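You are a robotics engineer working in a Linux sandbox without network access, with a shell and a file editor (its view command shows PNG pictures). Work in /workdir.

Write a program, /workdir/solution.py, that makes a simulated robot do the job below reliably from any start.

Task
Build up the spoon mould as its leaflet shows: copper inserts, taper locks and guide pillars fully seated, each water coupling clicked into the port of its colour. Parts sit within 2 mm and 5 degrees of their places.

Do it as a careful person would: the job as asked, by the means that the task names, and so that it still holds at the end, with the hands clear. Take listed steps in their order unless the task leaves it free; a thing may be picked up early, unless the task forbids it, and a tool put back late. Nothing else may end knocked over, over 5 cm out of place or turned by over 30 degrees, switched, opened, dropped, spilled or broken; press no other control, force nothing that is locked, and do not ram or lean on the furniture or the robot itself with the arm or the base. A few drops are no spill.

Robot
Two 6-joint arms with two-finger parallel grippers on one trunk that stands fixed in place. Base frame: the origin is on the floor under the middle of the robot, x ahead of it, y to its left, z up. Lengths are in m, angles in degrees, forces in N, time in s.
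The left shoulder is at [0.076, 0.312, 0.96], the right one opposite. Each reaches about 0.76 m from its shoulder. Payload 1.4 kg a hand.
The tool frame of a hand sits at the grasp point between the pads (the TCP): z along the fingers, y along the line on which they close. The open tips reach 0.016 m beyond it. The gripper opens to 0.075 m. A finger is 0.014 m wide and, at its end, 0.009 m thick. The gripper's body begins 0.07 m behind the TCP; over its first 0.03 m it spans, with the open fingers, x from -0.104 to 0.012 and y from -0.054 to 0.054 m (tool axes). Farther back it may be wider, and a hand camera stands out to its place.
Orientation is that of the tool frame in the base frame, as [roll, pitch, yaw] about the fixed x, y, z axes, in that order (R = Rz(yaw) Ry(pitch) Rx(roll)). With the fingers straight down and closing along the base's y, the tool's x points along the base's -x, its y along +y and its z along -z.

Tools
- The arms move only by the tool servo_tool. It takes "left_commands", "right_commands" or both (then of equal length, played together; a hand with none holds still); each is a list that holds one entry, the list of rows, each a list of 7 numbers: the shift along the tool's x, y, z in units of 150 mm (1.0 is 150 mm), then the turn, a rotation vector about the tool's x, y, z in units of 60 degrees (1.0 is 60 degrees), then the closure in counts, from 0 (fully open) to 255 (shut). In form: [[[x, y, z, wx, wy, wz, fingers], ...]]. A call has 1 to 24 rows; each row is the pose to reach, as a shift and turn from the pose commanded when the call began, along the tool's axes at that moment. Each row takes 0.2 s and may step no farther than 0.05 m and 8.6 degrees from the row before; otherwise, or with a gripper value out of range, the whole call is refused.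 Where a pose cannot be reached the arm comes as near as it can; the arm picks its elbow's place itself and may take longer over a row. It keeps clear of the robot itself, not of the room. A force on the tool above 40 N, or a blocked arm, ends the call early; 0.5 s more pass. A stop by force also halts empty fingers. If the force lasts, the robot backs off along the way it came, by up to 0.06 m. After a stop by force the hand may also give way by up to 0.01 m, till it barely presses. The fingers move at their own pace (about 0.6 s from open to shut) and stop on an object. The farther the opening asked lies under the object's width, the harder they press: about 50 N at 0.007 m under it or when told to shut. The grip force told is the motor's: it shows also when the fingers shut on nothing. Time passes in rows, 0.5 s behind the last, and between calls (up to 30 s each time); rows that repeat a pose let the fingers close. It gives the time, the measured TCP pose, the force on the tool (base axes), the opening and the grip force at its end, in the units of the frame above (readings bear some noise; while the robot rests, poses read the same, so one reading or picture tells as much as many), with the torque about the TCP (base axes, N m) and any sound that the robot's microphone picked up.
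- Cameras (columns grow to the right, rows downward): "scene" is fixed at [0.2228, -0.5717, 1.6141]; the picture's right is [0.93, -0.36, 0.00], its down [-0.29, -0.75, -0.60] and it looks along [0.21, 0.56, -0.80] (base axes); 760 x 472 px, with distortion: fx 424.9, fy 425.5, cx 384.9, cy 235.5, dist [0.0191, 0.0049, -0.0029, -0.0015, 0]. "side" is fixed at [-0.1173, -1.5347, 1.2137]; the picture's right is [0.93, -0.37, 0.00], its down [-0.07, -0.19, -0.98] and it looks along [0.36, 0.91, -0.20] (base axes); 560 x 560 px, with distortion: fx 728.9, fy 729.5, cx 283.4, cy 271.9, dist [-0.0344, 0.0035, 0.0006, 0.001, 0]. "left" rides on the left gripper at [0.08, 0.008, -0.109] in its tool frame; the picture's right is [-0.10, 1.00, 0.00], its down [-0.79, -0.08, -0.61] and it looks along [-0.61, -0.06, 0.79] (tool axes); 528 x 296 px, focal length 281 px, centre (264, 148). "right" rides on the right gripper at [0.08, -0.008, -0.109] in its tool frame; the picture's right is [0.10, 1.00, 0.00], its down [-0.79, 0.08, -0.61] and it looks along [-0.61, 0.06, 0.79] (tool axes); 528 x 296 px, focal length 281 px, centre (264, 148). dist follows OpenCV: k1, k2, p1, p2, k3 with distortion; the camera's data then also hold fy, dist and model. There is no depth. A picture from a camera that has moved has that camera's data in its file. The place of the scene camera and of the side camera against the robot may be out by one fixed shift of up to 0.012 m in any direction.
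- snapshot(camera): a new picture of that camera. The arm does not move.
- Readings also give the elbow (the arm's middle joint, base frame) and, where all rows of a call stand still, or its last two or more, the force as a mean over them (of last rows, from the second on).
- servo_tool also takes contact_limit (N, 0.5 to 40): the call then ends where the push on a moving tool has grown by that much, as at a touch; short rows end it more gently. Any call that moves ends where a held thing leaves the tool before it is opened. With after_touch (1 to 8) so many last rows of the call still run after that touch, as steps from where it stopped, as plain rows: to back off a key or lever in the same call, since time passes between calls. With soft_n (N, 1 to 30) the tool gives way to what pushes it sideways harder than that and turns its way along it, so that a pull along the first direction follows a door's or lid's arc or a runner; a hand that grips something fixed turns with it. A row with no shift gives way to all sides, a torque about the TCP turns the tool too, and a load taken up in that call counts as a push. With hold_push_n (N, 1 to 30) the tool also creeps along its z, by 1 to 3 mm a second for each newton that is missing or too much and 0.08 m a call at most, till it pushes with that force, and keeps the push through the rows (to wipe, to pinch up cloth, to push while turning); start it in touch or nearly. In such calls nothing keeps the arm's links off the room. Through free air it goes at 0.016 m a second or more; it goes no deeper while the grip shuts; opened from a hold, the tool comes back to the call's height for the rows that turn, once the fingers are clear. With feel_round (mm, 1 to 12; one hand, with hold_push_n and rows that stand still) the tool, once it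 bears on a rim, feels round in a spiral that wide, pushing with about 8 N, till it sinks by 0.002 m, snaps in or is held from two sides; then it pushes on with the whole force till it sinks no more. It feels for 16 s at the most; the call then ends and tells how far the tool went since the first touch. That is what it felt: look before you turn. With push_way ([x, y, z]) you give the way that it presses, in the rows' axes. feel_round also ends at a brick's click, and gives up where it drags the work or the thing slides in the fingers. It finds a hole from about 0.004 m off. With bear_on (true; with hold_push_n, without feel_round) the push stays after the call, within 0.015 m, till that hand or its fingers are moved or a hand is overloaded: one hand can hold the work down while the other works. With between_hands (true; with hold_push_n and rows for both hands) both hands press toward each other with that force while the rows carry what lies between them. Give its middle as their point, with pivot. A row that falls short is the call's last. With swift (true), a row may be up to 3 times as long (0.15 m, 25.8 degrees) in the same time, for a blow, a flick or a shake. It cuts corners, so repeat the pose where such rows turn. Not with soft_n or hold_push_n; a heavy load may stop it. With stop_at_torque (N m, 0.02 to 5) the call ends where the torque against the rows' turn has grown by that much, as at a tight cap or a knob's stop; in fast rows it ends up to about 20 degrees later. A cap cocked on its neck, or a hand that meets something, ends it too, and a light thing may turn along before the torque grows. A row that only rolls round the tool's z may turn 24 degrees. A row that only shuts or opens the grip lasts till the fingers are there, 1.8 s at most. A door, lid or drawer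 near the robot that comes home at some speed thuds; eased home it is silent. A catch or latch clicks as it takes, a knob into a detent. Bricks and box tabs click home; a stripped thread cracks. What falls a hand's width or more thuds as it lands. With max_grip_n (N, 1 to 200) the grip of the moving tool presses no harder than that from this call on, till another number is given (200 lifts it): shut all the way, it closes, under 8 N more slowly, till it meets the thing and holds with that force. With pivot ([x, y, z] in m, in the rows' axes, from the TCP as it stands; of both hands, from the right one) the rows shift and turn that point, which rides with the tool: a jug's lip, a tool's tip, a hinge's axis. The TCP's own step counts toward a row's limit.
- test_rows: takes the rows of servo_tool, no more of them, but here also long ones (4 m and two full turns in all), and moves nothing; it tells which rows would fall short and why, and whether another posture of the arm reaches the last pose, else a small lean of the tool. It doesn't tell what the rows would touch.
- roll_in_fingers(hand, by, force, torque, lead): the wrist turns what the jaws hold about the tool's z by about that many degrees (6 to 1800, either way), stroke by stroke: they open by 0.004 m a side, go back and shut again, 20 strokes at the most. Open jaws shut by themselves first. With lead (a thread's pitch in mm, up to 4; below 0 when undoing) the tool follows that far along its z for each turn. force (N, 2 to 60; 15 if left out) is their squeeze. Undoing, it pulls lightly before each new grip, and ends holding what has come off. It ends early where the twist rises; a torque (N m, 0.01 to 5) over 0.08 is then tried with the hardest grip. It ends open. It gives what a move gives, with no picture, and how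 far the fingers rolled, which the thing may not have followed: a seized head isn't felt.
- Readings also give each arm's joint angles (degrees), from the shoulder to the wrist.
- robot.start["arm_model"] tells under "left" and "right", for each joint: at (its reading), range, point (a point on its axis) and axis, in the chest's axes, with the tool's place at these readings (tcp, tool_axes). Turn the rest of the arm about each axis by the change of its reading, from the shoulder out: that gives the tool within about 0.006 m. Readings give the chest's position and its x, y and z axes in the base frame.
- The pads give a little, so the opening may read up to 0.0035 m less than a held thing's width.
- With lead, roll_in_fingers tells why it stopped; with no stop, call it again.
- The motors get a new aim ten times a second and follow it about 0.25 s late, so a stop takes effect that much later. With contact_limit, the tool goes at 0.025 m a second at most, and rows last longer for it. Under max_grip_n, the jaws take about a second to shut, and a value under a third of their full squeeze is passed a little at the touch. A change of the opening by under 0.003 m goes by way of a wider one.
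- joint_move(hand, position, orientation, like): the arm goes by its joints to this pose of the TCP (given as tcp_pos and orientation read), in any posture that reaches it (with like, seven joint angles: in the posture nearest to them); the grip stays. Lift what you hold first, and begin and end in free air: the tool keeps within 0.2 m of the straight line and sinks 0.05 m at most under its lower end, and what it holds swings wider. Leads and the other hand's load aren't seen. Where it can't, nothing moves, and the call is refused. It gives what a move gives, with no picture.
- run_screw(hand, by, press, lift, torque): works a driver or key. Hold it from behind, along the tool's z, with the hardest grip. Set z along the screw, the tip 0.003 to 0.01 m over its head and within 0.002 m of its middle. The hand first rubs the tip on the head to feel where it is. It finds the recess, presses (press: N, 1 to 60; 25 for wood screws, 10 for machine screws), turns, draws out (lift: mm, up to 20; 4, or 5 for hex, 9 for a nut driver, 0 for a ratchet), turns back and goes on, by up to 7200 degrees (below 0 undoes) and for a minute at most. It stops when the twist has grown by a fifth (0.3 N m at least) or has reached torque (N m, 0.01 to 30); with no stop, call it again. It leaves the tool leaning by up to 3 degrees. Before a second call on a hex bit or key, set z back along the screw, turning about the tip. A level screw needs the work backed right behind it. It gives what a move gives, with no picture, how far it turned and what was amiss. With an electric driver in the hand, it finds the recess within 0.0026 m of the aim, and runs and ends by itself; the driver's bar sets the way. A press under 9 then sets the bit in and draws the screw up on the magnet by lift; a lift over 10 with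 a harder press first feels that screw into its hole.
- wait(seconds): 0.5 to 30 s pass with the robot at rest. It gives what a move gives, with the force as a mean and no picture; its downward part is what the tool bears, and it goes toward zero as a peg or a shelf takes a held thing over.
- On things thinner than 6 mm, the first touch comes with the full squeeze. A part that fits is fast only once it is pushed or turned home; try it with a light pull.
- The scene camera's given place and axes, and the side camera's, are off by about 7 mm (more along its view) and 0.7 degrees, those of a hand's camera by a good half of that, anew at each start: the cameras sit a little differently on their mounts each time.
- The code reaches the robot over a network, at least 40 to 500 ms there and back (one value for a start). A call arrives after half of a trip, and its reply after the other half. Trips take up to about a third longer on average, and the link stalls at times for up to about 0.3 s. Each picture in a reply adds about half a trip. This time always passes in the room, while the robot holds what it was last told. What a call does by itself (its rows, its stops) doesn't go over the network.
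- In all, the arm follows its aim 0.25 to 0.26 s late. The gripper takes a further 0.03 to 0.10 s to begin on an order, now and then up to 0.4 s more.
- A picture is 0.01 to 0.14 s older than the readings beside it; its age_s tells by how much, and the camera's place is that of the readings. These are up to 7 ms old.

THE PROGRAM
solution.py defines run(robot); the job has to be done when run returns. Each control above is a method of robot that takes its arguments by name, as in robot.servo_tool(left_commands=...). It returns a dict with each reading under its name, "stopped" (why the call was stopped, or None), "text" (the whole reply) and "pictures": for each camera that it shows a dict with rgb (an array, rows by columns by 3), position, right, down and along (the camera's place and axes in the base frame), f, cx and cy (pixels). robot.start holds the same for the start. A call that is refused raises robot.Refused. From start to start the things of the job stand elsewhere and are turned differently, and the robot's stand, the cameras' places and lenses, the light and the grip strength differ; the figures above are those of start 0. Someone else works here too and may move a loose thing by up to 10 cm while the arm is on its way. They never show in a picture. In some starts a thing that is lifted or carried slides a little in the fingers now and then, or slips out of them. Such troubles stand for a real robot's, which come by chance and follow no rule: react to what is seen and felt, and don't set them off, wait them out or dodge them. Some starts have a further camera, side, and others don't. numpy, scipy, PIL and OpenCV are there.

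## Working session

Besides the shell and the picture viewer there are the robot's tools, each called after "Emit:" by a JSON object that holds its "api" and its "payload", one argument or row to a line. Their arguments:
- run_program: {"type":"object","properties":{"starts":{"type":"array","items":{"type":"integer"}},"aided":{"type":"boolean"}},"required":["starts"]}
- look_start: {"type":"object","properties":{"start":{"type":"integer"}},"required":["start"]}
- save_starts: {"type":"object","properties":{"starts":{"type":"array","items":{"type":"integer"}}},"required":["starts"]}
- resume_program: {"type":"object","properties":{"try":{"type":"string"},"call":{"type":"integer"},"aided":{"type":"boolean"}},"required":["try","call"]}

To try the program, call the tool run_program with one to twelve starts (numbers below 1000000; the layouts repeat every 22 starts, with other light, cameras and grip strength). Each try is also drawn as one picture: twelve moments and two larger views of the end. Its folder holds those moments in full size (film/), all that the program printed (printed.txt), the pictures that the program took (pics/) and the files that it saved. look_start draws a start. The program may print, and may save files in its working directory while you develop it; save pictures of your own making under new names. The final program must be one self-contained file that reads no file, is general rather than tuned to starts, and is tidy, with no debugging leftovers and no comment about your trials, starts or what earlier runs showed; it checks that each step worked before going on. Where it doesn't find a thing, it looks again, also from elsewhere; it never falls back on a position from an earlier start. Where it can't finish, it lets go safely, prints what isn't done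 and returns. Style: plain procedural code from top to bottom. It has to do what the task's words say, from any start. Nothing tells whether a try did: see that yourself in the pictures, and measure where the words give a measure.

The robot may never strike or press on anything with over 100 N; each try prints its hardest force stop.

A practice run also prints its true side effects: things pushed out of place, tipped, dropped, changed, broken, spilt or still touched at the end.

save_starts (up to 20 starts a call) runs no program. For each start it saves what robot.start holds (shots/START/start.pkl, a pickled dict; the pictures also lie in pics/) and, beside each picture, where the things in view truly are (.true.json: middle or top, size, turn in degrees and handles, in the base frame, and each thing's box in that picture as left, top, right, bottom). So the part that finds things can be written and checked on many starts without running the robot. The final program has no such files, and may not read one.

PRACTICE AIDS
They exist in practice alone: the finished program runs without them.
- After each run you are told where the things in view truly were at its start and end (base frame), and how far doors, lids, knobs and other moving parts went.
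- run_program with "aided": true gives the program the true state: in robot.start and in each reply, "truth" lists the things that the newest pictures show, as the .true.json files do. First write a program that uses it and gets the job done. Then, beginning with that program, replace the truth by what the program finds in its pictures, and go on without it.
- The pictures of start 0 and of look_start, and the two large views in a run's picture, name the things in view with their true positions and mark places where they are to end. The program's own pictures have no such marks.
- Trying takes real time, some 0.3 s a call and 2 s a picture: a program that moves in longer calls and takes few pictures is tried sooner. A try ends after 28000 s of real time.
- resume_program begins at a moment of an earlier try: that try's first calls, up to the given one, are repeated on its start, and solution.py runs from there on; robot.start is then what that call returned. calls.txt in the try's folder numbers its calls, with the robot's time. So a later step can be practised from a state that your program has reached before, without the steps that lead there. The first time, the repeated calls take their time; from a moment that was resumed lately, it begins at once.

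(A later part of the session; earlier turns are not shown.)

```bash
cd /workdir && cut -c1-210 runs/039_start169/log.txt
```

```text
60 [17.9 42.  60.  78.1 89.7 -0.2] True radial true 332.6 vs model [-0.8  0.4 -0. ] vs no shortfall [-2.4  0.4 -0.7]
50 [17.9 47.5 48.9 84.  89.7  0.5] True radial true 347.2 vs model [-0.9  0.1 -0.1] vs no shortfall [-3.6  0.  -1.3]
44 [17.9 49.  45.5 85.5 89.7 -0.1] True radial true 351.8 vs model [-0.5  0.5 -0.4] vs no shortfall [-3.7  0.5 -1.8]
   SAID 183.8 right hand out of reach, approached as far as the arm can: row 2 (row 2: joint 4 at its end (1 is at the shoulder); short by 0.004 m and 1.0 degrees)
the right arm was stopped: out of reach
spot [0.  0.4 0. ] 0.07278331413273649
30 tcp 31.5 tilt 72.1 lowest 22.6 [  99.1  -20.  -115.6] [-7.8, 2.1, 3.8]
26 tcp 30.7 tilt 72.4 lowest 21.2 [  99.1   20.  -115.6] [-10.3, 2.5, 4.0]
22 tcp 25.7 tilt 72.2 lowest 16.5 [  99.1   20.  -115.6] [-8.9, 3.1, 3.7]
18 tcp 24.5 tilt 72.6 lowest 14.4 [  99.1   20.  -115.6] [-8.2, 2.5, 4.6]
14 tcp 17.6 tilt 72.1 lowest 8.7 [  99.1   20.  -115.6] [-8.7, 2.4, 4.7]
10 tcp 10.7 tilt 71.8 lowest 2.6 [  99.1   20.  -115.6] [-10.8, 3.3, 4.8]
6 tcp 7.9 tilt 71.9 lowest -0.4 [  99.1   20.  -115.6] [-10.6, 4.3, 5.1]
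2 tcp 4.5 tilt 72.1 lowest -4.3 [  99.1   20.  -115.6] [-10.6, 2.2, 3.5]
-2 tcp -0.6 tilt 71.9 lowest -9.0 [  99.1   20.  -115.6] [-12.3, 2.6, 4.5]
-6 tcp -3.6 tilt 71.9 lowest -12.0 [  99.1   20.  -115.6] [-11.4, 3.5, 4.7]
-10 tcp -5.8 tilt 72.2 lowest -14.9 [  99.1   20.  -115.6] [-9.0, 3.1, 4.9]
-14 tcp -11.6 tilt 71.9 lowest -20.0 [  99.1   20.  -115.6] [-12.1, 3.3, 5.1]
-18 tcp -15.2 tilt 72.0 lowest -23.8 [  99.1   20.  -115.6] [-11.3, 3.7, 4.7]
-22 tcp -16.9 tilt 72.2 lowest -25.9 [  99.1   20.  -115.6] [-9.8, 2.8, 5.6]
-26 tcp -24.6 tilt 71.9 lowest -32.9 [  99.1   20.  -115.6] [-11.4, 3.9, 5.5]
-30 tcp -26.6 tilt 72.1 lowest -35.3 [  99.1   20.  -115.6] [-12.1, 3.1, 4.8]
-34 tcp -29.0 tilt 72.2 lowest -38.1 [  99.1   20.  -115.6] [-9.1, 2.8, 5.1]
-38 tcp -39.3 tilt 71.5 lowest -46.7 [  99.1   20.  -115.6] [-12.5, 3.3, 5.5]
END [t=217 real=221 cpu=5 m=153 v=5]
```

```bash
cd /workdir; ls; ls runs | tail -8; cat exp.py; wc -l src/*.py
```

```text
__pycache__
bak
base.py
chk.py
core.py
cr.py
dev.py
e100.py
e101.py
e102.py
e103.py
e104.py
e105.py
e106.py
e107.py
e108.py
exp.py
ld.py
lg.sh
lst.py
mk.sh
mo.py
moulds.pkl
old
partfits.pkl
pics
runs
shots
solution.py
src
start0
sub.py
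t10.py
t11.py
t12.py
t13.py
t14.py
t15.py
t20.py
t21.py
t22.py
t23.py
t24.py
t25.py
t26.py
t27.py
t28.py
t29.py
t30.py
t31.py
t32.py
t33.py
t4.py
t40.py
t41.py
t42.py
t43.py
t44.py
t45.py
t46.py
t47.py
t48.py
t5.py
t50.py
t51.py
t52.py
t53.py
t54.py
t55.py
t56.py
t57.py
t58.py
t59.py
t6.py
t60.py
t61.py
t62.py
t63.py
t64.py
t65.py
t66.py
t67.py
t68.py
t69.py
t7.py
t70.py
t71.py
t72.py
t73.py
t74.py
t75.py
t76.py
t77.py
t78.py
t79.py
t8.py
t80.py
t81.py
t82.py
t83.py
t84.py
t9.py
v
038_start234
038_start236
038_start237
038_start238
038_start239
038_start240
038_start241
039_start169
restore('/workdir/runs/030_start169/S0.pkl',False);S.views=[];S.log=[];S.field=distance_field(fixtures());S.failures=[];S.trouble=False
S.parts=true_parts(15)
for p in S.parts: p.doubts=0;p.searches=0;p.confirmed=False;p.width=0
read(S.robot.start)
for a in S.arms: a.aim=None
recover()
arm=S.arms[1];S.caution=.03
lock=max([p for p in S.parts if p.kind=='lock'],key=lambda p:p.pose[0,3]);c=lock.pose[:3,3];h0=bearing(c-shoulder_of(arm));out=rot_z(h0)[:,0]
# true reach as the elbow straightens, by the mould in view
q=reach(arm,frame(hand_axes(h0,5),shoulder_of(arm)*[1,1,0]+out*.40+UP*.13));travel(arm,tool_pose(arm,q))
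for e in (60,50,44,38,33,28,24,20,16):
    g=q.copy();g[2]=e;g[1]+=(q[2]-e)*.49;g[3]+=(q[2]-e)*.51
    try: follow(arm,joint_line(arm.q,g))
    except RuntimeError as t: print(t);break
    arm.fix=np.eye(4);v=hand_view(arm);pred=v.pose.copy();ok=sight_mould(v,(0,3,8))
    plain=arm.base@forward(-1,arm.q+arm.offset+droop(arm.q+arm.offset))@arm.wrist@arm.mount
    print(e,arm.q,bool(ok),'radial true',round((v.pose[:3,3]-shoulder_of(arm))@out/MM,1),'vs model',((v.pose-pred)[:3,3]@rot_z(h0))/MM,'vs no shortfall',((v.pose-plain)[:3,3]@rot_z(h0))/MM)
S.trouble=True;attempt(clear_hands)
# how low the camera goes over the free table
arm=S.arms[0];park(arm)
spot=None;best=0
for x in np.arange(-.05,.25,.02):
  for y in np.arange(.1,.4,.02):
    H=frame(hand_axes(bearing(np.array([x,y,0])-shoulder_of(arm)),72),[x,y,TABLE+.05]);qq=joints_for(arm,H)
    if qq is not None and qq[2]>50:
        g=clearance(apply(H,hand_points(.075)),scenery(),.1,-1)
        if g>best: best,spot=g,H
print('spot',spot[:3,3],best)
travel(arm,shifted(spot,UP*.05));placed_view(arm)
for z in np.arange(.03,-.04,-.004):
    follow(arm,[reach(arm,shifted(spot,UP*z))],learning=0)
    M=tool_pose(arm);P=apply(M,BODY_POINTS*MM);k=P[:,2].argmin();f=[l for l in S.log if l[0]=='drive'][-1][4]
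    print(round(z/MM),'tcp',round((M[2,3]-spot[2,3])/MM,1),'tilt',round(180-lean(M),1),'lowest',round((P[k,2]-TABLE)/MM,1),BODY_POINTS[k],f)
    if M[2,3]-spot[2,3]-z>.012: break
hand_view(arm);S.robot.snapshot(camera='scene');rise(arm,.05)
   213 src/1_core.py
   179 src/2_move.py
   201 src/3_see.py
   150 src/4_mould.py
    80 src/5_parts.py
   193 src/6_room.py
   217 src/7_find.py
   254 src/8_plan.py
   227 src/9_look.py
   484 src/9_work.py
    61 src/9_zdev.py
  2259 total
```

```bash
cd /workdir; cat src/1_core.py src/2_move.py src/3_see.py
```

```text
"""Build up the spoon mould: inserts, taper locks, water couplings, guide pillars.

All planning is done in the mould's own frame: origin in the middle of the plate's top face,
x towards the leaflet, y towards the water ports, z up. Lengths are in metres unless a name
or comment says mm; joint angles are in degrees.
"""
import math
from types import SimpleNamespace as Record

import cv2
import numpy as np
from scipy.ndimage import map_coordinates
from scipy.optimize import least_squares
from scipy.spatial.transform import Rotation

MM = 0.001
PLATE_HEIGHT = 0.78
TABLE = -0.040
UP = np.array([0.0, 0.0, 1.0])

# What is known during one run: the robot, its arms, the parts and the places.
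S = Record()


# ---------------------------------------------------------------- geometry

def turn(vector):
    return cv2.Rodrigues(np.asarray(vector, float))[0]


def turn_vector(R):
    return Rotation.from_matrix(R[:3, :3]).as_rotvec()


def rot_x(degrees):
    return turn([math.radians(degrees), 0, 0])


def rot_y(degrees):
    return turn([0, math.radians(degrees), 0])


def rot_z(degrees):
    return turn([0, 0, math.radians(degrees)])


def frame(R=None, p=(0, 0, 0)):
    M = np.eye(4)
    if R is not None:
        M[:3, :3] = R
    M[:3, 3] = p
    return M


def inverse(M):
    return frame(M[:3, :3].T, -M[:3, :3].T @ M[:3, 3])


def apply(M, points):
    return np.asarray(points) @ M[:3, :3].T + M[:3, 3]


def apply_each(poses, points):
    return points @ poses[:, :3, :3].transpose(0, 2, 1) + poses[:, None, :3, 3]


def shifted(M, by):
    moved = M.copy()
    moved[..., :3, 3] += by
    return moved


def twist(x):
    return frame(turn(x[:3]), x[3:6])


def untwist(M):
    return np.r_[turn_vector(M), M[:3, 3]]


def length(v):
    return np.linalg.norm(v, axis=-1)


def bearing(v):
    return math.degrees(math.atan2(v[1], v[0]))


def lean(M):
    """Angle between a thing's own z axis and the vertical."""
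    return math.degrees(math.acos(np.clip(M[2, 2], -1, 1)))


def hand_axes(heading, tilt):
    """Fingers closing level, leaning from straight down towards the heading by tilt."""
    return rot_z(heading) @ rot_y(-tilt) @ np.diag([-1.0, 1.0, -1.0])


# ---------------------------------------------------------------- arm model

UPPER_ARM, FOREARM, FOREARM_BEND = 0.264, math.hypot(0.245, 0.06), math.atan2(0.06, 0.245)
WRIST_TO_TCP = np.array([0.044, 0.0, 0.1663])
JOINT_LOW = np.array([-140, -80, 22, -83, 10, -113])
JOINT_HIGH = np.array([165, 110, 165, 83, 170, 113])
CAMERA_MOUNT = frame(Rotation.from_matrix([[-0.0977, -0.7871, -0.6091], [0.9952, -0.0773, -0.0598],
                                           [0.0, -0.6120, 0.7909]]).as_matrix(), [0.0803, 0.0077, -0.1089])


def links(side, q):
    """Elbow, wrist and tool pose in the base frame for six joint angles."""
    R = rot_z(-side * q[0])
    shoulder = np.array([0.06, 0.3 * side, 0.96]) + R @ [0.02, 0, 0]
    R = R @ rot_y(q[1])
    elbow = shoulder + R @ [0, 0, UPPER_ARM]
    R = R @ rot_y(q[2] - 90)
    wrist = elbow + R @ [0.245, 0, 0.06]
    R = R @ rot_y(q[3])
    flange = wrist + R @ [0.074, 0, 0]
    R = R @ rot_z(side * (q[4] - 90)) @ rot_x(-side * q[5]) @ rot_y(90)
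    return elbow, wrist, frame(R, flange + R @ WRIST_TO_TCP)


def forward(side, q):
    return links(side, q)[2]


def backward(side, M):
    """Joint angles for one or many tool poses in the base frame; NaN where a pose is out of reach."""
    x, y, z = np.moveaxis(M[..., :3, 3] - M[..., :3, :3] @ WRIST_TO_TCP - [0.06, 0.3 * side, 0.96], -1, 0)
    swing = np.arctan2(y, x)
    c, s, up = np.cos(swing)[..., None], np.sin(swing)[..., None], M[..., 2, :3]
    ahead, aside = c * M[..., 0, :3] + s * M[..., 1, :3], c * M[..., 1, :3] - s * M[..., 0, :3]
    pitch, yaw = np.arctan2(-up[..., 2], ahead[..., 2]), np.arcsin(np.clip(aside[..., 2], -1, 1))
    out, rise = np.hypot(x, y) - 0.02 - 0.074 * np.cos(pitch), z + 0.074 * np.sin(pitch)
    cosine = (out ** 2 + rise ** 2 - UPPER_ARM ** 2 - FOREARM ** 2) / (2 * UPPER_ARM * FOREARM)
    bend = np.arccos(np.where(np.abs(cosine) <= 1, cosine, np.nan))
    q2 = np.arctan2(out, rise) - np.arctan2(FOREARM * np.sin(bend), UPPER_ARM + FOREARM * cosine)
    q3 = bend + FOREARM_BEND
    along = np.cos(pitch) * ahead[..., 0] - np.sin(pitch) * up[..., 0]
    across = np.sin(pitch) * ahead[..., 0] + np.cos(pitch) * up[..., 0]
    roll = np.arctan2(np.cos(yaw) * aside[..., 0] - np.sin(yaw) * along, -across)
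    return np.degrees(np.stack([-side * swing, q2, q3, pitch - q2 - q3 + math.pi / 2, math.pi / 2 + side * yaw, -side * roll], -1))


def droop(q):
    """How far the joints give under the arm's own weight without the readings showing it."""
    upper, fore, hand = np.moveaxis(np.sin(np.radians(np.cumsum(q[..., 1:4], -1))), -1, 0)
    none = np.zeros_like(upper)
    return np.stack([none, 0.56 * upper - 0.55 * fore + 0.12 * hand, 0.88 * fore + 0.1 * hand, 0.31 * hand, none, none], -1)


def shortfall(arm, q, undo=False):
    """Change of the joints by which an arm falls short of its readings as its elbow straightens, or the reverse.

    The readings are off by a shift that goes with the wrist's offsets, and a straight elbow cannot make that up.
    """
    swing, bend = np.radians(q[..., 0]), np.radians(q[..., 2]) - FOREARM_BEND
    shift = (0.0039 * arm.offset[3] + 0.0033) * np.cos(swing) + 0.0015 * arm.offset[4] * np.sin(swing)
    shift, slack = shift * np.sin(np.radians(q[..., 1]) + bend / 2) / (UPPER_ARM + FOREARM), 1 - np.cos(bend / 2)
    if undo:
        slack = (slack + np.sqrt(np.where(slack > np.abs(shift), slack ** 2 - shift ** 2, np.nan))) / 2
    else:
        slack = slack + np.minimum(shift ** 2 / (4 * slack + 1e-9), np.abs(shift))
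    return np.degrees(2 * np.arccos(1 - slack) - bend)[..., None] * [0, -0.49, 1, -0.51, 0, 0]


def unfixed_pose(arm, q):
    q = q + arm.offset + droop(q + arm.offset)
    return arm.base @ forward(arm.side, q + shortfall(arm, q)) @ arm.wrist


def tool_pose(arm, q=None):
    """Where the tool truly is, in the mould's frame, at the given or the last read joint angles."""
    return arm.fix @ unfixed_pose(arm, arm.q if q is None else q)


def true_joints(arm, M):
    """Joint readings that put the tool truly at one or many poses, and how far they are from their limits."""
    q = backward(arm.side, inverse(arm.fix @ arm.base) @ M @ inverse(arm.wrist))
    q = q + shortfall(arm, q, True)
    q = q - droop(q) - arm.offset
    return q, np.nan_to_num(np.minimum(q - JOINT_LOW, JOINT_HIGH - q), nan=-1.0)


def joints_for(arm, M):
    """Joint readings that put the tool truly at M, or None."""
    q, spare = true_joints(arm, M)
    return q if spare.min() > 0 else None


def point_rates(arm, q, point):
    """How a point of the tool moves per degree of each joint (3 by 6)."""
    here = apply(tool_pose(arm, q), point)
    return np.array([apply(tool_pose(arm, q + 0.01 * step), point) - here for step in np.eye(6)]).T / 0.01


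def shoulder_of(arm):
    return apply(arm.base, [0.06, 0.3 * arm.side, 0.96])


def other_arm(arm):
    return S.arms[arm is S.arms[0]]


def new_arm(name, side):
    mirror = np.diag([1.0, side, 1.0, 1.0])
    mount = mirror @ CAMERA_MOUNT @ np.diag([side, 1.0, 1.0, 1.0])
    return Record(name=name, side=side, mount=mount, base=None, offset=np.zeros(6), wrist=np.eye(4), fix=np.eye(4),
                  calibration=np.zeros(18), sights=[], reading=np.zeros(6), slack=np.zeros(6), q=None, aim=None,
                  closure=0, width=0.075, table=None, held=None,
                  drag={1: np.array([0.35, 1.6, 1.1, 1.0, 1.1, 1.0]), -1: np.array([0.35, 1.9, 1.1, 1.0, 1.1, 1.0])})


# ---------------------------------------------------------------- moving an arm

# The joints are springs with dry friction: an aim has to lie beyond the wanted angle by the
# joint's drag, and by the give under whatever load the hand bears.
STIFFNESS = np.array([80.0, 80.0, 80.0, 10.0, 10.0, 10.0])
PLAY = np.array([0.13, 0.11, 0.10, 0.08, 0.12, 0.0])
# How far the hand yields to each newton without the readings showing it.
SAG = 0.0005
# How far each joint draws back before it comes in again from one side.
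BACK_OFF = np.array([0.6, 1.2, 0.8, 1.0, 1.0, 1.0])
# With the elbow straighter than this the arm is hard to steer, and friction reads as a large force.
EASY_ELBOW = 42


def read(reply):
    for arm in S.arms:
        R = Rotation.from_euler('xyz', reply[arm.name + '_orientation'], degrees=True).as_matrix()
        q = backward(arm.side, frame(R, reply[arm.name + '_tcp_pos']))
        q = q if q[2] > 35 else np.delete(reply[arm.name + '_joint angles'], 2)
        arm.slack = np.clip(arm.slack + q - arm.reading, -PLAY, PLAY)
        arm.reading, arm.q, arm.width = q, q - arm.slack, reply[arm.name + '_gripper_width']
    return reply


def check_move(arm, reply, aim):
    """Take in the reply to a move. Raises if it was cut short, which leaves the arm's aim unknown."""
    read(reply)
    S.heard += ' '.join(line for line in reply['text'].splitlines() if line.startswith('heard'))
    S.log.append(('drive', arm.name, aim, arm.reading, reply[arm.name + '_ft_force'], reply['time_s'], reply['stopped'])); said(reply) #DEV
    arm.aim = None if reply['stopped'] or 'out of reach' in reply['text'] else aim
    if arm.aim is None:
        raise RuntimeError(f'the {arm.name} arm was stopped: ' + (reply['stopped'] or 'out of reach'))
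    if arm.held is not None and not holding(arm):
        raise RuntimeError(f'the part has left the {arm.name} hand')


def joint_move(arm, q):
    """Go to joint angles by the robot's own joint move, which also puts the aim at a known place."""
    M = forward(arm.side, q)
    angles = Rotation.from_matrix(M[:3, :3]).as_euler('xyz', degrees=True)
    reply = S.robot.joint_move(hand=arm.name, position=M[:3, 3].tolist(), orientation=angles.tolist(),
                               like=np.insert(q, 2, 0).tolist())
    check_move(arm, reply, q)


def drive(arm, aims):
    """Play a list of joint aims, a row each or more where the step is long."""
    steps, last = [], arm.aim
    for aim in aims:
        for count in range(1, 200):
            part = [last + (aim - last) * i / count for i in range(count + 1)]
            poses = [forward(arm.side, q) for q in part]
            moves = np.array([untwist(inverse(a) @ b) for a, b in zip(poses, poses[1:])])
            if length(moves[:, 3:]).max() < 0.048 and length(moves[:, :3]).max() < math.radians(8.3):
                break
        steps += part[1:]
        last = aim
    for first in range(0, len(steps), 24):
        batch = steps[first:first + 24]
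        back = inverse(forward(arm.side, arm.aim))
        moves = [untwist(back @ forward(arm.side, q)) for q in batch]
        rows = [(m[3:] / 0.15).tolist() + (m[:3] / math.radians(60)).tolist() + [arm.closure] for m in moves]
        check_move(arm, S.robot.servo_tool(**{arm.name + '_commands': [rows]}), batch[-1])


def holding(arm):
    return arm.held is not None and arm.width > 0.55 * arm.held.width


def give(arm, q, push=0.0, point=(0, 0, 0)):
    """Extra joint aim that carries the held part and pushes a point of the tool down by push newtons."""
    torque = -push * point_rates(arm, q, point)[2] if push else np.zeros(6)
    if arm.held is not None:
        torque = torque + arm.held.shape.weight * point_rates(arm, q, arm.held.in_hand[:3, 3])[2]
    return np.degrees(np.degrees(torque) / STIFFNESS)


def most_push(arm, q, point):
    """The hardest push down that keeps the aim so near to the tool that the robot does not take it for blocked."""
    return 10 * 0.12 / length(point_rates(arm, q, (0, 0, 0)) @ (give(arm, q, 10, point) - give(arm, q)))


def drag(arm, way):
    return (arm.drag[1] * (1 + way) - arm.drag[-1] * (1 - way)) / 2


def follow(arm, path, learning=0.3):
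    """Move through joint angles, leading each joint by its drag, and learn the drag from where it ends."""
    aims, last, way, run = [], arm.q, np.zeros(6), np.zeros(6)
    for q in path:
        step = q - last
        moves = np.abs(step) > 0.12
        run = np.where(moves & (np.sign(step) != way), 0, run) + np.abs(step) * moves
        way = np.where(moves, np.sign(step), way)
        last = np.where(moves, q, last)
        aims.append(last + drag(arm, way) + give(arm, q))
    drive(arm, aims + aims[-1:])
    arm.slack = np.where(run > 0.5, way * PLAY, arm.slack)
    arm.q = arm.reading - arm.slack
    short = (last - arm.q) * way
    S.log.append(('follow', arm.name, last, aims[-1], arm.q, way, run, arm.held and arm.held.shape.weight)) #DEV
    for sign in (1, -1):
        learn = (way == sign) & (run > 1.0) & (np.abs(short) < 1.5)
        arm.drag[sign] = np.clip(arm.drag[sign] + learning * short * learn, 0.1, 3.0)


def rest(arm):
    """Take the lead off the joints, which else creep on whenever the fingers shake them."""
    follow(arm, [arm.q])


def joint_line(start, end, step=7.0):
    count = max(1, math.ceil(np.abs(end - start).max() / step))
    return [start + (end - start) * i / count for i in range(1, count + 1)]


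def reach_near(arm, M):
    """Joint angles for a pose, with the hand leaning a little otherwise if that is what it takes; or None."""
    for extra in (0, 1, 2, 4, 7, 10, 14, 19, 25, -5, -10, -20):
        q = joints_for(arm, M @ frame(rot_y(-extra)))
        if q is not None:
            return q
    return None


def reach(arm, M):
    q = reach_near(arm, M)
    if q is None:
        raise RuntimeError(f'a pose is out of the {arm.name} arm\'s reach')
    return q


def straight(arm, start, end, step=0.012):
    """Joint angles along a straight way between two tool poses."""
    move = untwist(inverse(start) @ end)
    count = max(1, math.ceil(max(length(move[3:]) / step, length(move[:3]) / 0.08)))
    return [reach(arm, start @ twist(move * i / count)) for i in range(1, count + 1)]


def closure_for(width):
    return int(np.clip(round(255 * (1 - width / 0.075)), 0, 255))


def set_grip(arm, width):
    arm.closure = closure_for(width)
    drive(arm, [arm.aim])


def creep_down(arm, point, height):
    """Let the shoulder lower a point of the tool to a height that it has stopped just short of."""
    for _ in range(3):
        high = apply(tool_pose(arm), point)[2] - height
        if 0.0012 < high < 0.015:
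            drive(arm, [arm.aim - [0, min(high, 0.006) / point_rates(arm, arm.q, point)[2, 1], 0, 0, 0, 0]] * 2)


def settle(arm, point, target):
    """Aim a point of the tool with the two light wrist joints, so that the shoulder alone lowers it onto the target.

    Returns the joint angles at the target. Each try backs off and comes in from the same side.
    """
    bias, tries = np.zeros(6), np.zeros(6)
    side = np.r_[0, 0, 0, np.sign(point_rates(arm, arm.q, point)[2, 3:5]), 0]
    for tolerance in np.r_[np.linspace(0.6, 1.3, 10) * MM, math.inf]:
        q = arm.q.copy()
        for _ in range(2):
            rates = point_rates(arm, q, point)
            q[[1, 3, 4]] += np.linalg.solve(rates[:, [1, 3, 4]], target - apply(tool_pose(arm, q), point))
        miss = rates * np.where(side != 0, q - arm.q, 0)
        S.log.append(('settle', arm.name, length(miss.sum(1)) / MM)); S.settles.append(round(float(length(miss.sum(1)) / MM), 1)) #DEV
        if length(miss.sum(1)) < tolerance:
            return q
        moves = length(miss.T) > tolerance / 2
        above = np.where(moves, q, arm.q)
        follow(arm, [above + moves * (bias + share * side) for share in (1.0, 1.3, 0.6, 0)], learning=0)
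        tries += moves
        bias += moves * (above - arm.q) / (tries + 0.3)


# ---------------------------------------------------------------- pictures and edge fitting

# Corners of one finger in the tool's frame with the grip shut (mm), and the edges that show against the room.
FINGER = np.array([[7, 0, 16], [7, 2.6, 16], [-7, 0, 16], [7, 7.3, -10.6], [7, 22.5, -47], [-42, 1.4, -27.3],
                   [7, 24, -72], [7, 2, -72], [-78, 2, -72]], float)
FINGER_EDGES = [(1, 3, 10, -1), (3, 4, 12, -1), (0, 2, 4, 1), (2, 5, 14, 1), (0, 1, 1, -1)]


def make_view(picture):
    rgb = picture['rgb']
    focal = np.array([picture['f'], picture.get('fy', picture['f'])])
    centre = np.array([picture['cx'], picture['cy']]) - 0.5
    if picture.get('dist') is not None:
        K = np.array([[focal[0], 0, centre[0]], [0, focal[1], centre[1]], [0, 0, 1]])
        rgb = cv2.undistort(rgb, K, np.array(picture['dist'], float))
    axes = Rotation.from_matrix(np.array([picture['right'], picture['down'], picture['along']]).T).as_matrix()
    free = np.zeros(rgb.shape[:2], np.uint8)
    free[3:-3, 3:-3] = 1
    image = cv2.GaussianBlur(np.sqrt(rgb.astype(np.float32) * 255), (0, 0), 0.6)
    return Record(rgb=rgb, image=image, ridges=edge_field(image, 0.8, 1.3), free=free, focal=focal, centre=centre,
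                  pose=frame(axes, picture['position']))


def edge_field(image, before, after):
    """Edge direction (as a doubled angle) weighted by a saturating edge strength."""
    smooth = cv2.GaussianBlur(image, (0, 0), before)
    gx, gy = cv2.Sobel(smooth, -1, 1, 0) / 8, cv2.Sobel(smooth, -1, 0, 1) / 8
    a, b = (gx * gx - gy * gy).sum(2), 2 * (gx * gy).sum(2)
    return cv2.GaussianBlur(np.dstack([a, b]) / (np.hypot(a, b) + 25)[..., None], (0, 0), after)


def project(view, points):
    local = apply(inverse(view.pose), points)
    return local[..., :2] / np.maximum(local[..., 2:], 0.005) * view.focal + view.centre


def sample(image, pixels):
    """Values of an image at pixel places of any shape; zero outside."""
    flat = pixels.reshape(-1, 2).astype(np.float32)
    padded = np.pad(flat, ((0, 1024 - len(flat) % 1024), (0, 0))).reshape(-1, 1024, 2)
    values = cv2.remap(image, padded, None, cv2.INTER_LINEAR)
    return values.reshape(-1, *image.shape[2:])[:len(flat)].reshape(*pixels.shape[:-1], *image.shape[2:])


def cover(view, points, margin=4):
    """Take the picture of a convex body out of what a view may use."""
    hull = cv2.convexHull(np.clip(project(view, points), -4000, 4000).round().astype(np.int32))
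    cv2.fillConvexPoly(view.free, hull, 0)
    cv2.polylines(view.free, [hull], True, 0, 2 * margin)


def corners(low, high):
    return np.array([[x, y, z] for x in (low[0], high[0]) for y in (low[1], high[1]) for z in (low[2], high[2])], float)


def cover_fingers(view, margin):
    half = view.width / MM / 2
    bar = corners((-10, half - 36, -100), (9, half + 24, -64)) * [1, view.arm.side, 1]
    finger = FINGER + [0, half, 0]
    for body in (finger[[0, 1, 2, 3, 5]], finger[[0, 3, 4, 5, 6, 7, 8]]):
        for mirror in (1, -1):
            cover(view, apply(view.pose @ inverse(view.arm.mount), body * [1, mirror, 1] * MM), margin)
    for body in (bar, corners((-30, -50, -95), (8, 50, -73))):
        cover(view, apply(view.pose @ inverse(view.arm.mount), body * MM), margin)


def hand_view(arm, margin=4):
    view = make_view(S.robot.snapshot(camera=arm.name)['pictures'][arm.name])
    view.arm, view.q, view.width, view.pose = arm, arm.q, arm.width, tool_pose(arm) @ arm.mount
    if margin:
        cover_fingers(view, margin)
    keep(view) #DEV
    return view


def line(a, b, count, sign=0):
    """Edge points as rows of place (mm), direction and sign: 1 if it is brighter on the right of the way."""
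    a, b = np.array(a, float), np.array(b, float)
    along = 0.06 + 0.88 * (np.arange(count) + 0.5) / count
    return np.c_[a + (b - a) * along[:, None], np.tile((b - a) / length(b - a), (count, 1)), np.full(count, sign)]


def loop(points, z, spacing, sign=0):
    pairs = zip(points, np.roll(points, -1, 0))
    return np.vstack([line([*a, z], [*b, z], max(2, round(math.dist(a, b) / spacing)), sign) for a, b in pairs])


def oblong(low, high, z, spacing, sign=0):
    return loop(np.array([low[:2], (high[0], low[1]), high[:2], (low[0], high[1])]), z, spacing, sign)


def ring(centre, radius, count, sign=0):
    a = np.arange(count) * 2 * math.pi / count
    spokes = np.c_[np.cos(a), np.sin(a), 0 * a]
    return np.c_[centre + radius * spokes, np.cross(UP, spokes), np.full(count, sign)]


def hidden_by(boxes, points, eye):
    """Which points lie behind any of these boxes, seen from the eye."""
    way = eye - points + 1e-9
    hidden = np.zeros(points.shape[:-1], bool)
    for low, high in boxes:
        a, b = (np.array(low) - points) / way, (np.array(high) - points) / way
        hidden |= np.maximum(np.minimum(a, b).max(-1), 0) < np.minimum(np.maximum(a, b).min(-1), 1)
    return hidden


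def edge_pixels(view, outline, pose):
    """A thing's edge points in space and in the picture, with their normals there and their signs."""
    edges = outline(apply(inverse(pose), view.pose[:3, 3]) / MM)
    points = apply(pose, edges[:, :3] * MM)
    pixels = project(view, points)
    way = project(view, points + 1e-4 * edges[:, 3:6] @ pose[:3, :3].T) - pixels
    way /= length(way)[:, None] + 1e-12
    return points, pixels, np.c_[-way[:, 1], way[:, 0]], edges[:, 6]


def match_edges(view, pixels, normals, signs, reach):
    """Distance along each normal to the likeliest edge within reach, and how far to trust it."""
    steps = np.arange(-reach - 1, reach + 1.01, 0.5)
    rays = pixels[:, None] + normals[:, None] * steps[:, None]
    across = (normals[:, ::-1] * [1, -1])[:, None]
    profile = sum(sample(view.image, rays + across * k) for k in (-1, 0, 1)) / 3
    change = profile[:, 2:] - profile[:, :-2]
    size, steps = length(change), steps[2:-2]
    peak = (size[:, 1:-1] >= size[:, 2:]) & (size[:, 1:-1] > size[:, :-2])
    peak &= (change.sum(2)[:, 1:-1] * signs[:, None] >= 0) & (sample(view.free, rays[:, 2:-2]) > 0)
    merit = peak * np.sqrt(size[:, 1:-1]) * np.exp(-0.5 * (steps / reach) ** 2)
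    best, each = merit.argmax(1), np.arange(len(pixels))
    before, top, after = size[each, best], size[each, best + 1], size[each, best + 2]
    distance = steps[best] + 0.25 * np.clip((before - after) / np.minimum(before - 2 * top + after, -1e-6), -1, 1)
    return distance, (merit.max(1) > 0) * np.clip((top - 2) / 6, 0, 1)


def fit(views, outline, pose, axes, spread, reaches=(5, 4, 3, 2, 2)):
    """Move a thing till its edges lie on those in the views.

    It turns about and shifts along `axes`; spread says how far it is expected to (3 angles, 3 lengths).
    """
    prior = np.diag(1 / np.r_[np.radians(spread[:3]), spread[3:]] ** 2)
    start, total = inverse(axes) @ pose, np.zeros(6)
    for reach in reaches:
        rates, gaps, trust, worth = [], [], [], []
        for view in views:
            points, pixels, normals, signs = edge_pixels(view, outline, pose)
            gap, weight = match_edges(view, pixels, normals, signs, reach)
            local = apply(inverse(view.pose), points)
            depth = np.maximum(local[:, 2:], 0.005)
            slope = normals * view.focal / depth
            slope = np.c_[slope, -(slope * local[:, :2] / depth).sum(1)] @ view.pose[:3, :3].T @ axes[:3, :3]
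            shown = sample(view.free, pixels) > 0
            rates.append(np.c_[np.cross(apply(inverse(axes), points) - total[3:], slope), slope][shown])
            gaps.append(gap[shown])
            trust.append(weight[shown])
            worth.append(weight[shown] / (1 + shown.sum() / 40))
        (rates, gaps, trust, worth), step = map(np.concatenate, (rates, gaps, trust, worth)), np.zeros(6)
        for _ in range(6):
            weight = worth / (1 + ((gaps - rates @ step) / (reach / 2.5)) ** 2) ** 2 / 0.6 ** 2
            information = rates.T @ (rates * weight[:, None])
            step = np.linalg.solve(information + prior, rates.T @ (weight * gaps) - prior @ total)
        total = total + step
        pose = axes @ twist(total) @ start
    share = (trust * (np.abs(gaps) < 1.0)).sum() / max(len(gaps), 1)
    return Record(pose=pose, share=share, count=len(gaps), information=information, moved=total)


def edge_scores(view, outline, pose, moves):
    """For each of many rigid moves of a thing: the summed edge support, and the number of points in view."""
    points, _, normals, _ = edge_pixels(view, outline, pose)
    pixels = project(view, apply_each(moves, points))
    doubled = np.c_[normals[:, 0] ** 2 - normals[:, 1] ** 2, 2 * normals[:, 0] * normals[:, 1]]
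    shown = sample(view.free, pixels)
    return ((sample(view.ridges, pixels) * doubled).sum(2) * shown).sum(1), shown.sum(1)


def move_grid(axes, *ranges):
    """Rigid moves on a grid of three turns (degrees) about and three shifts along these axes."""
    grid = np.stack(np.meshgrid(*ranges, indexing='ij'), -1).reshape(-1, 6)
    moves = np.tile(np.eye(4), (len(grid), 1, 1))
    moves[:, :3, :3] = Rotation.from_rotvec(grid[:, :3], degrees=True).as_matrix()
    moves[:, :3, 3] = grid[:, 3:]
    return axes @ moves @ inverse(axes)


def span(limit, step):
    return np.arange(-round(limit / step), round(limit / step) + 1) * step


def search(views, outline, pose, moves, axes, spread, tries=4):
    """Fit from the best supported of the moves; return the fit that explains most edges."""
    score = sum(edge_scores(view, outline, pose, moves)[0] for view in views)
    probe = np.vstack([edge_pixels(views[0], outline, pose)[0][::9], axes[:3, 3] + 0.1 * axes[:3, 2]])
    pixels = project(views[0], apply_each(moves, probe))
    fits = []
    for _ in range(tries):
        best = score.argmax()
        fits.append(fit(views, outline, moves[best] @ pose, moves[best] @ axes, spread, (6, 4, 3, 2, 2)))
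        score[np.median(length(pixels - pixels[best]), axis=1) < 4] = -1e9
    return max(fits, key=lambda found: found.share * found.count)
```

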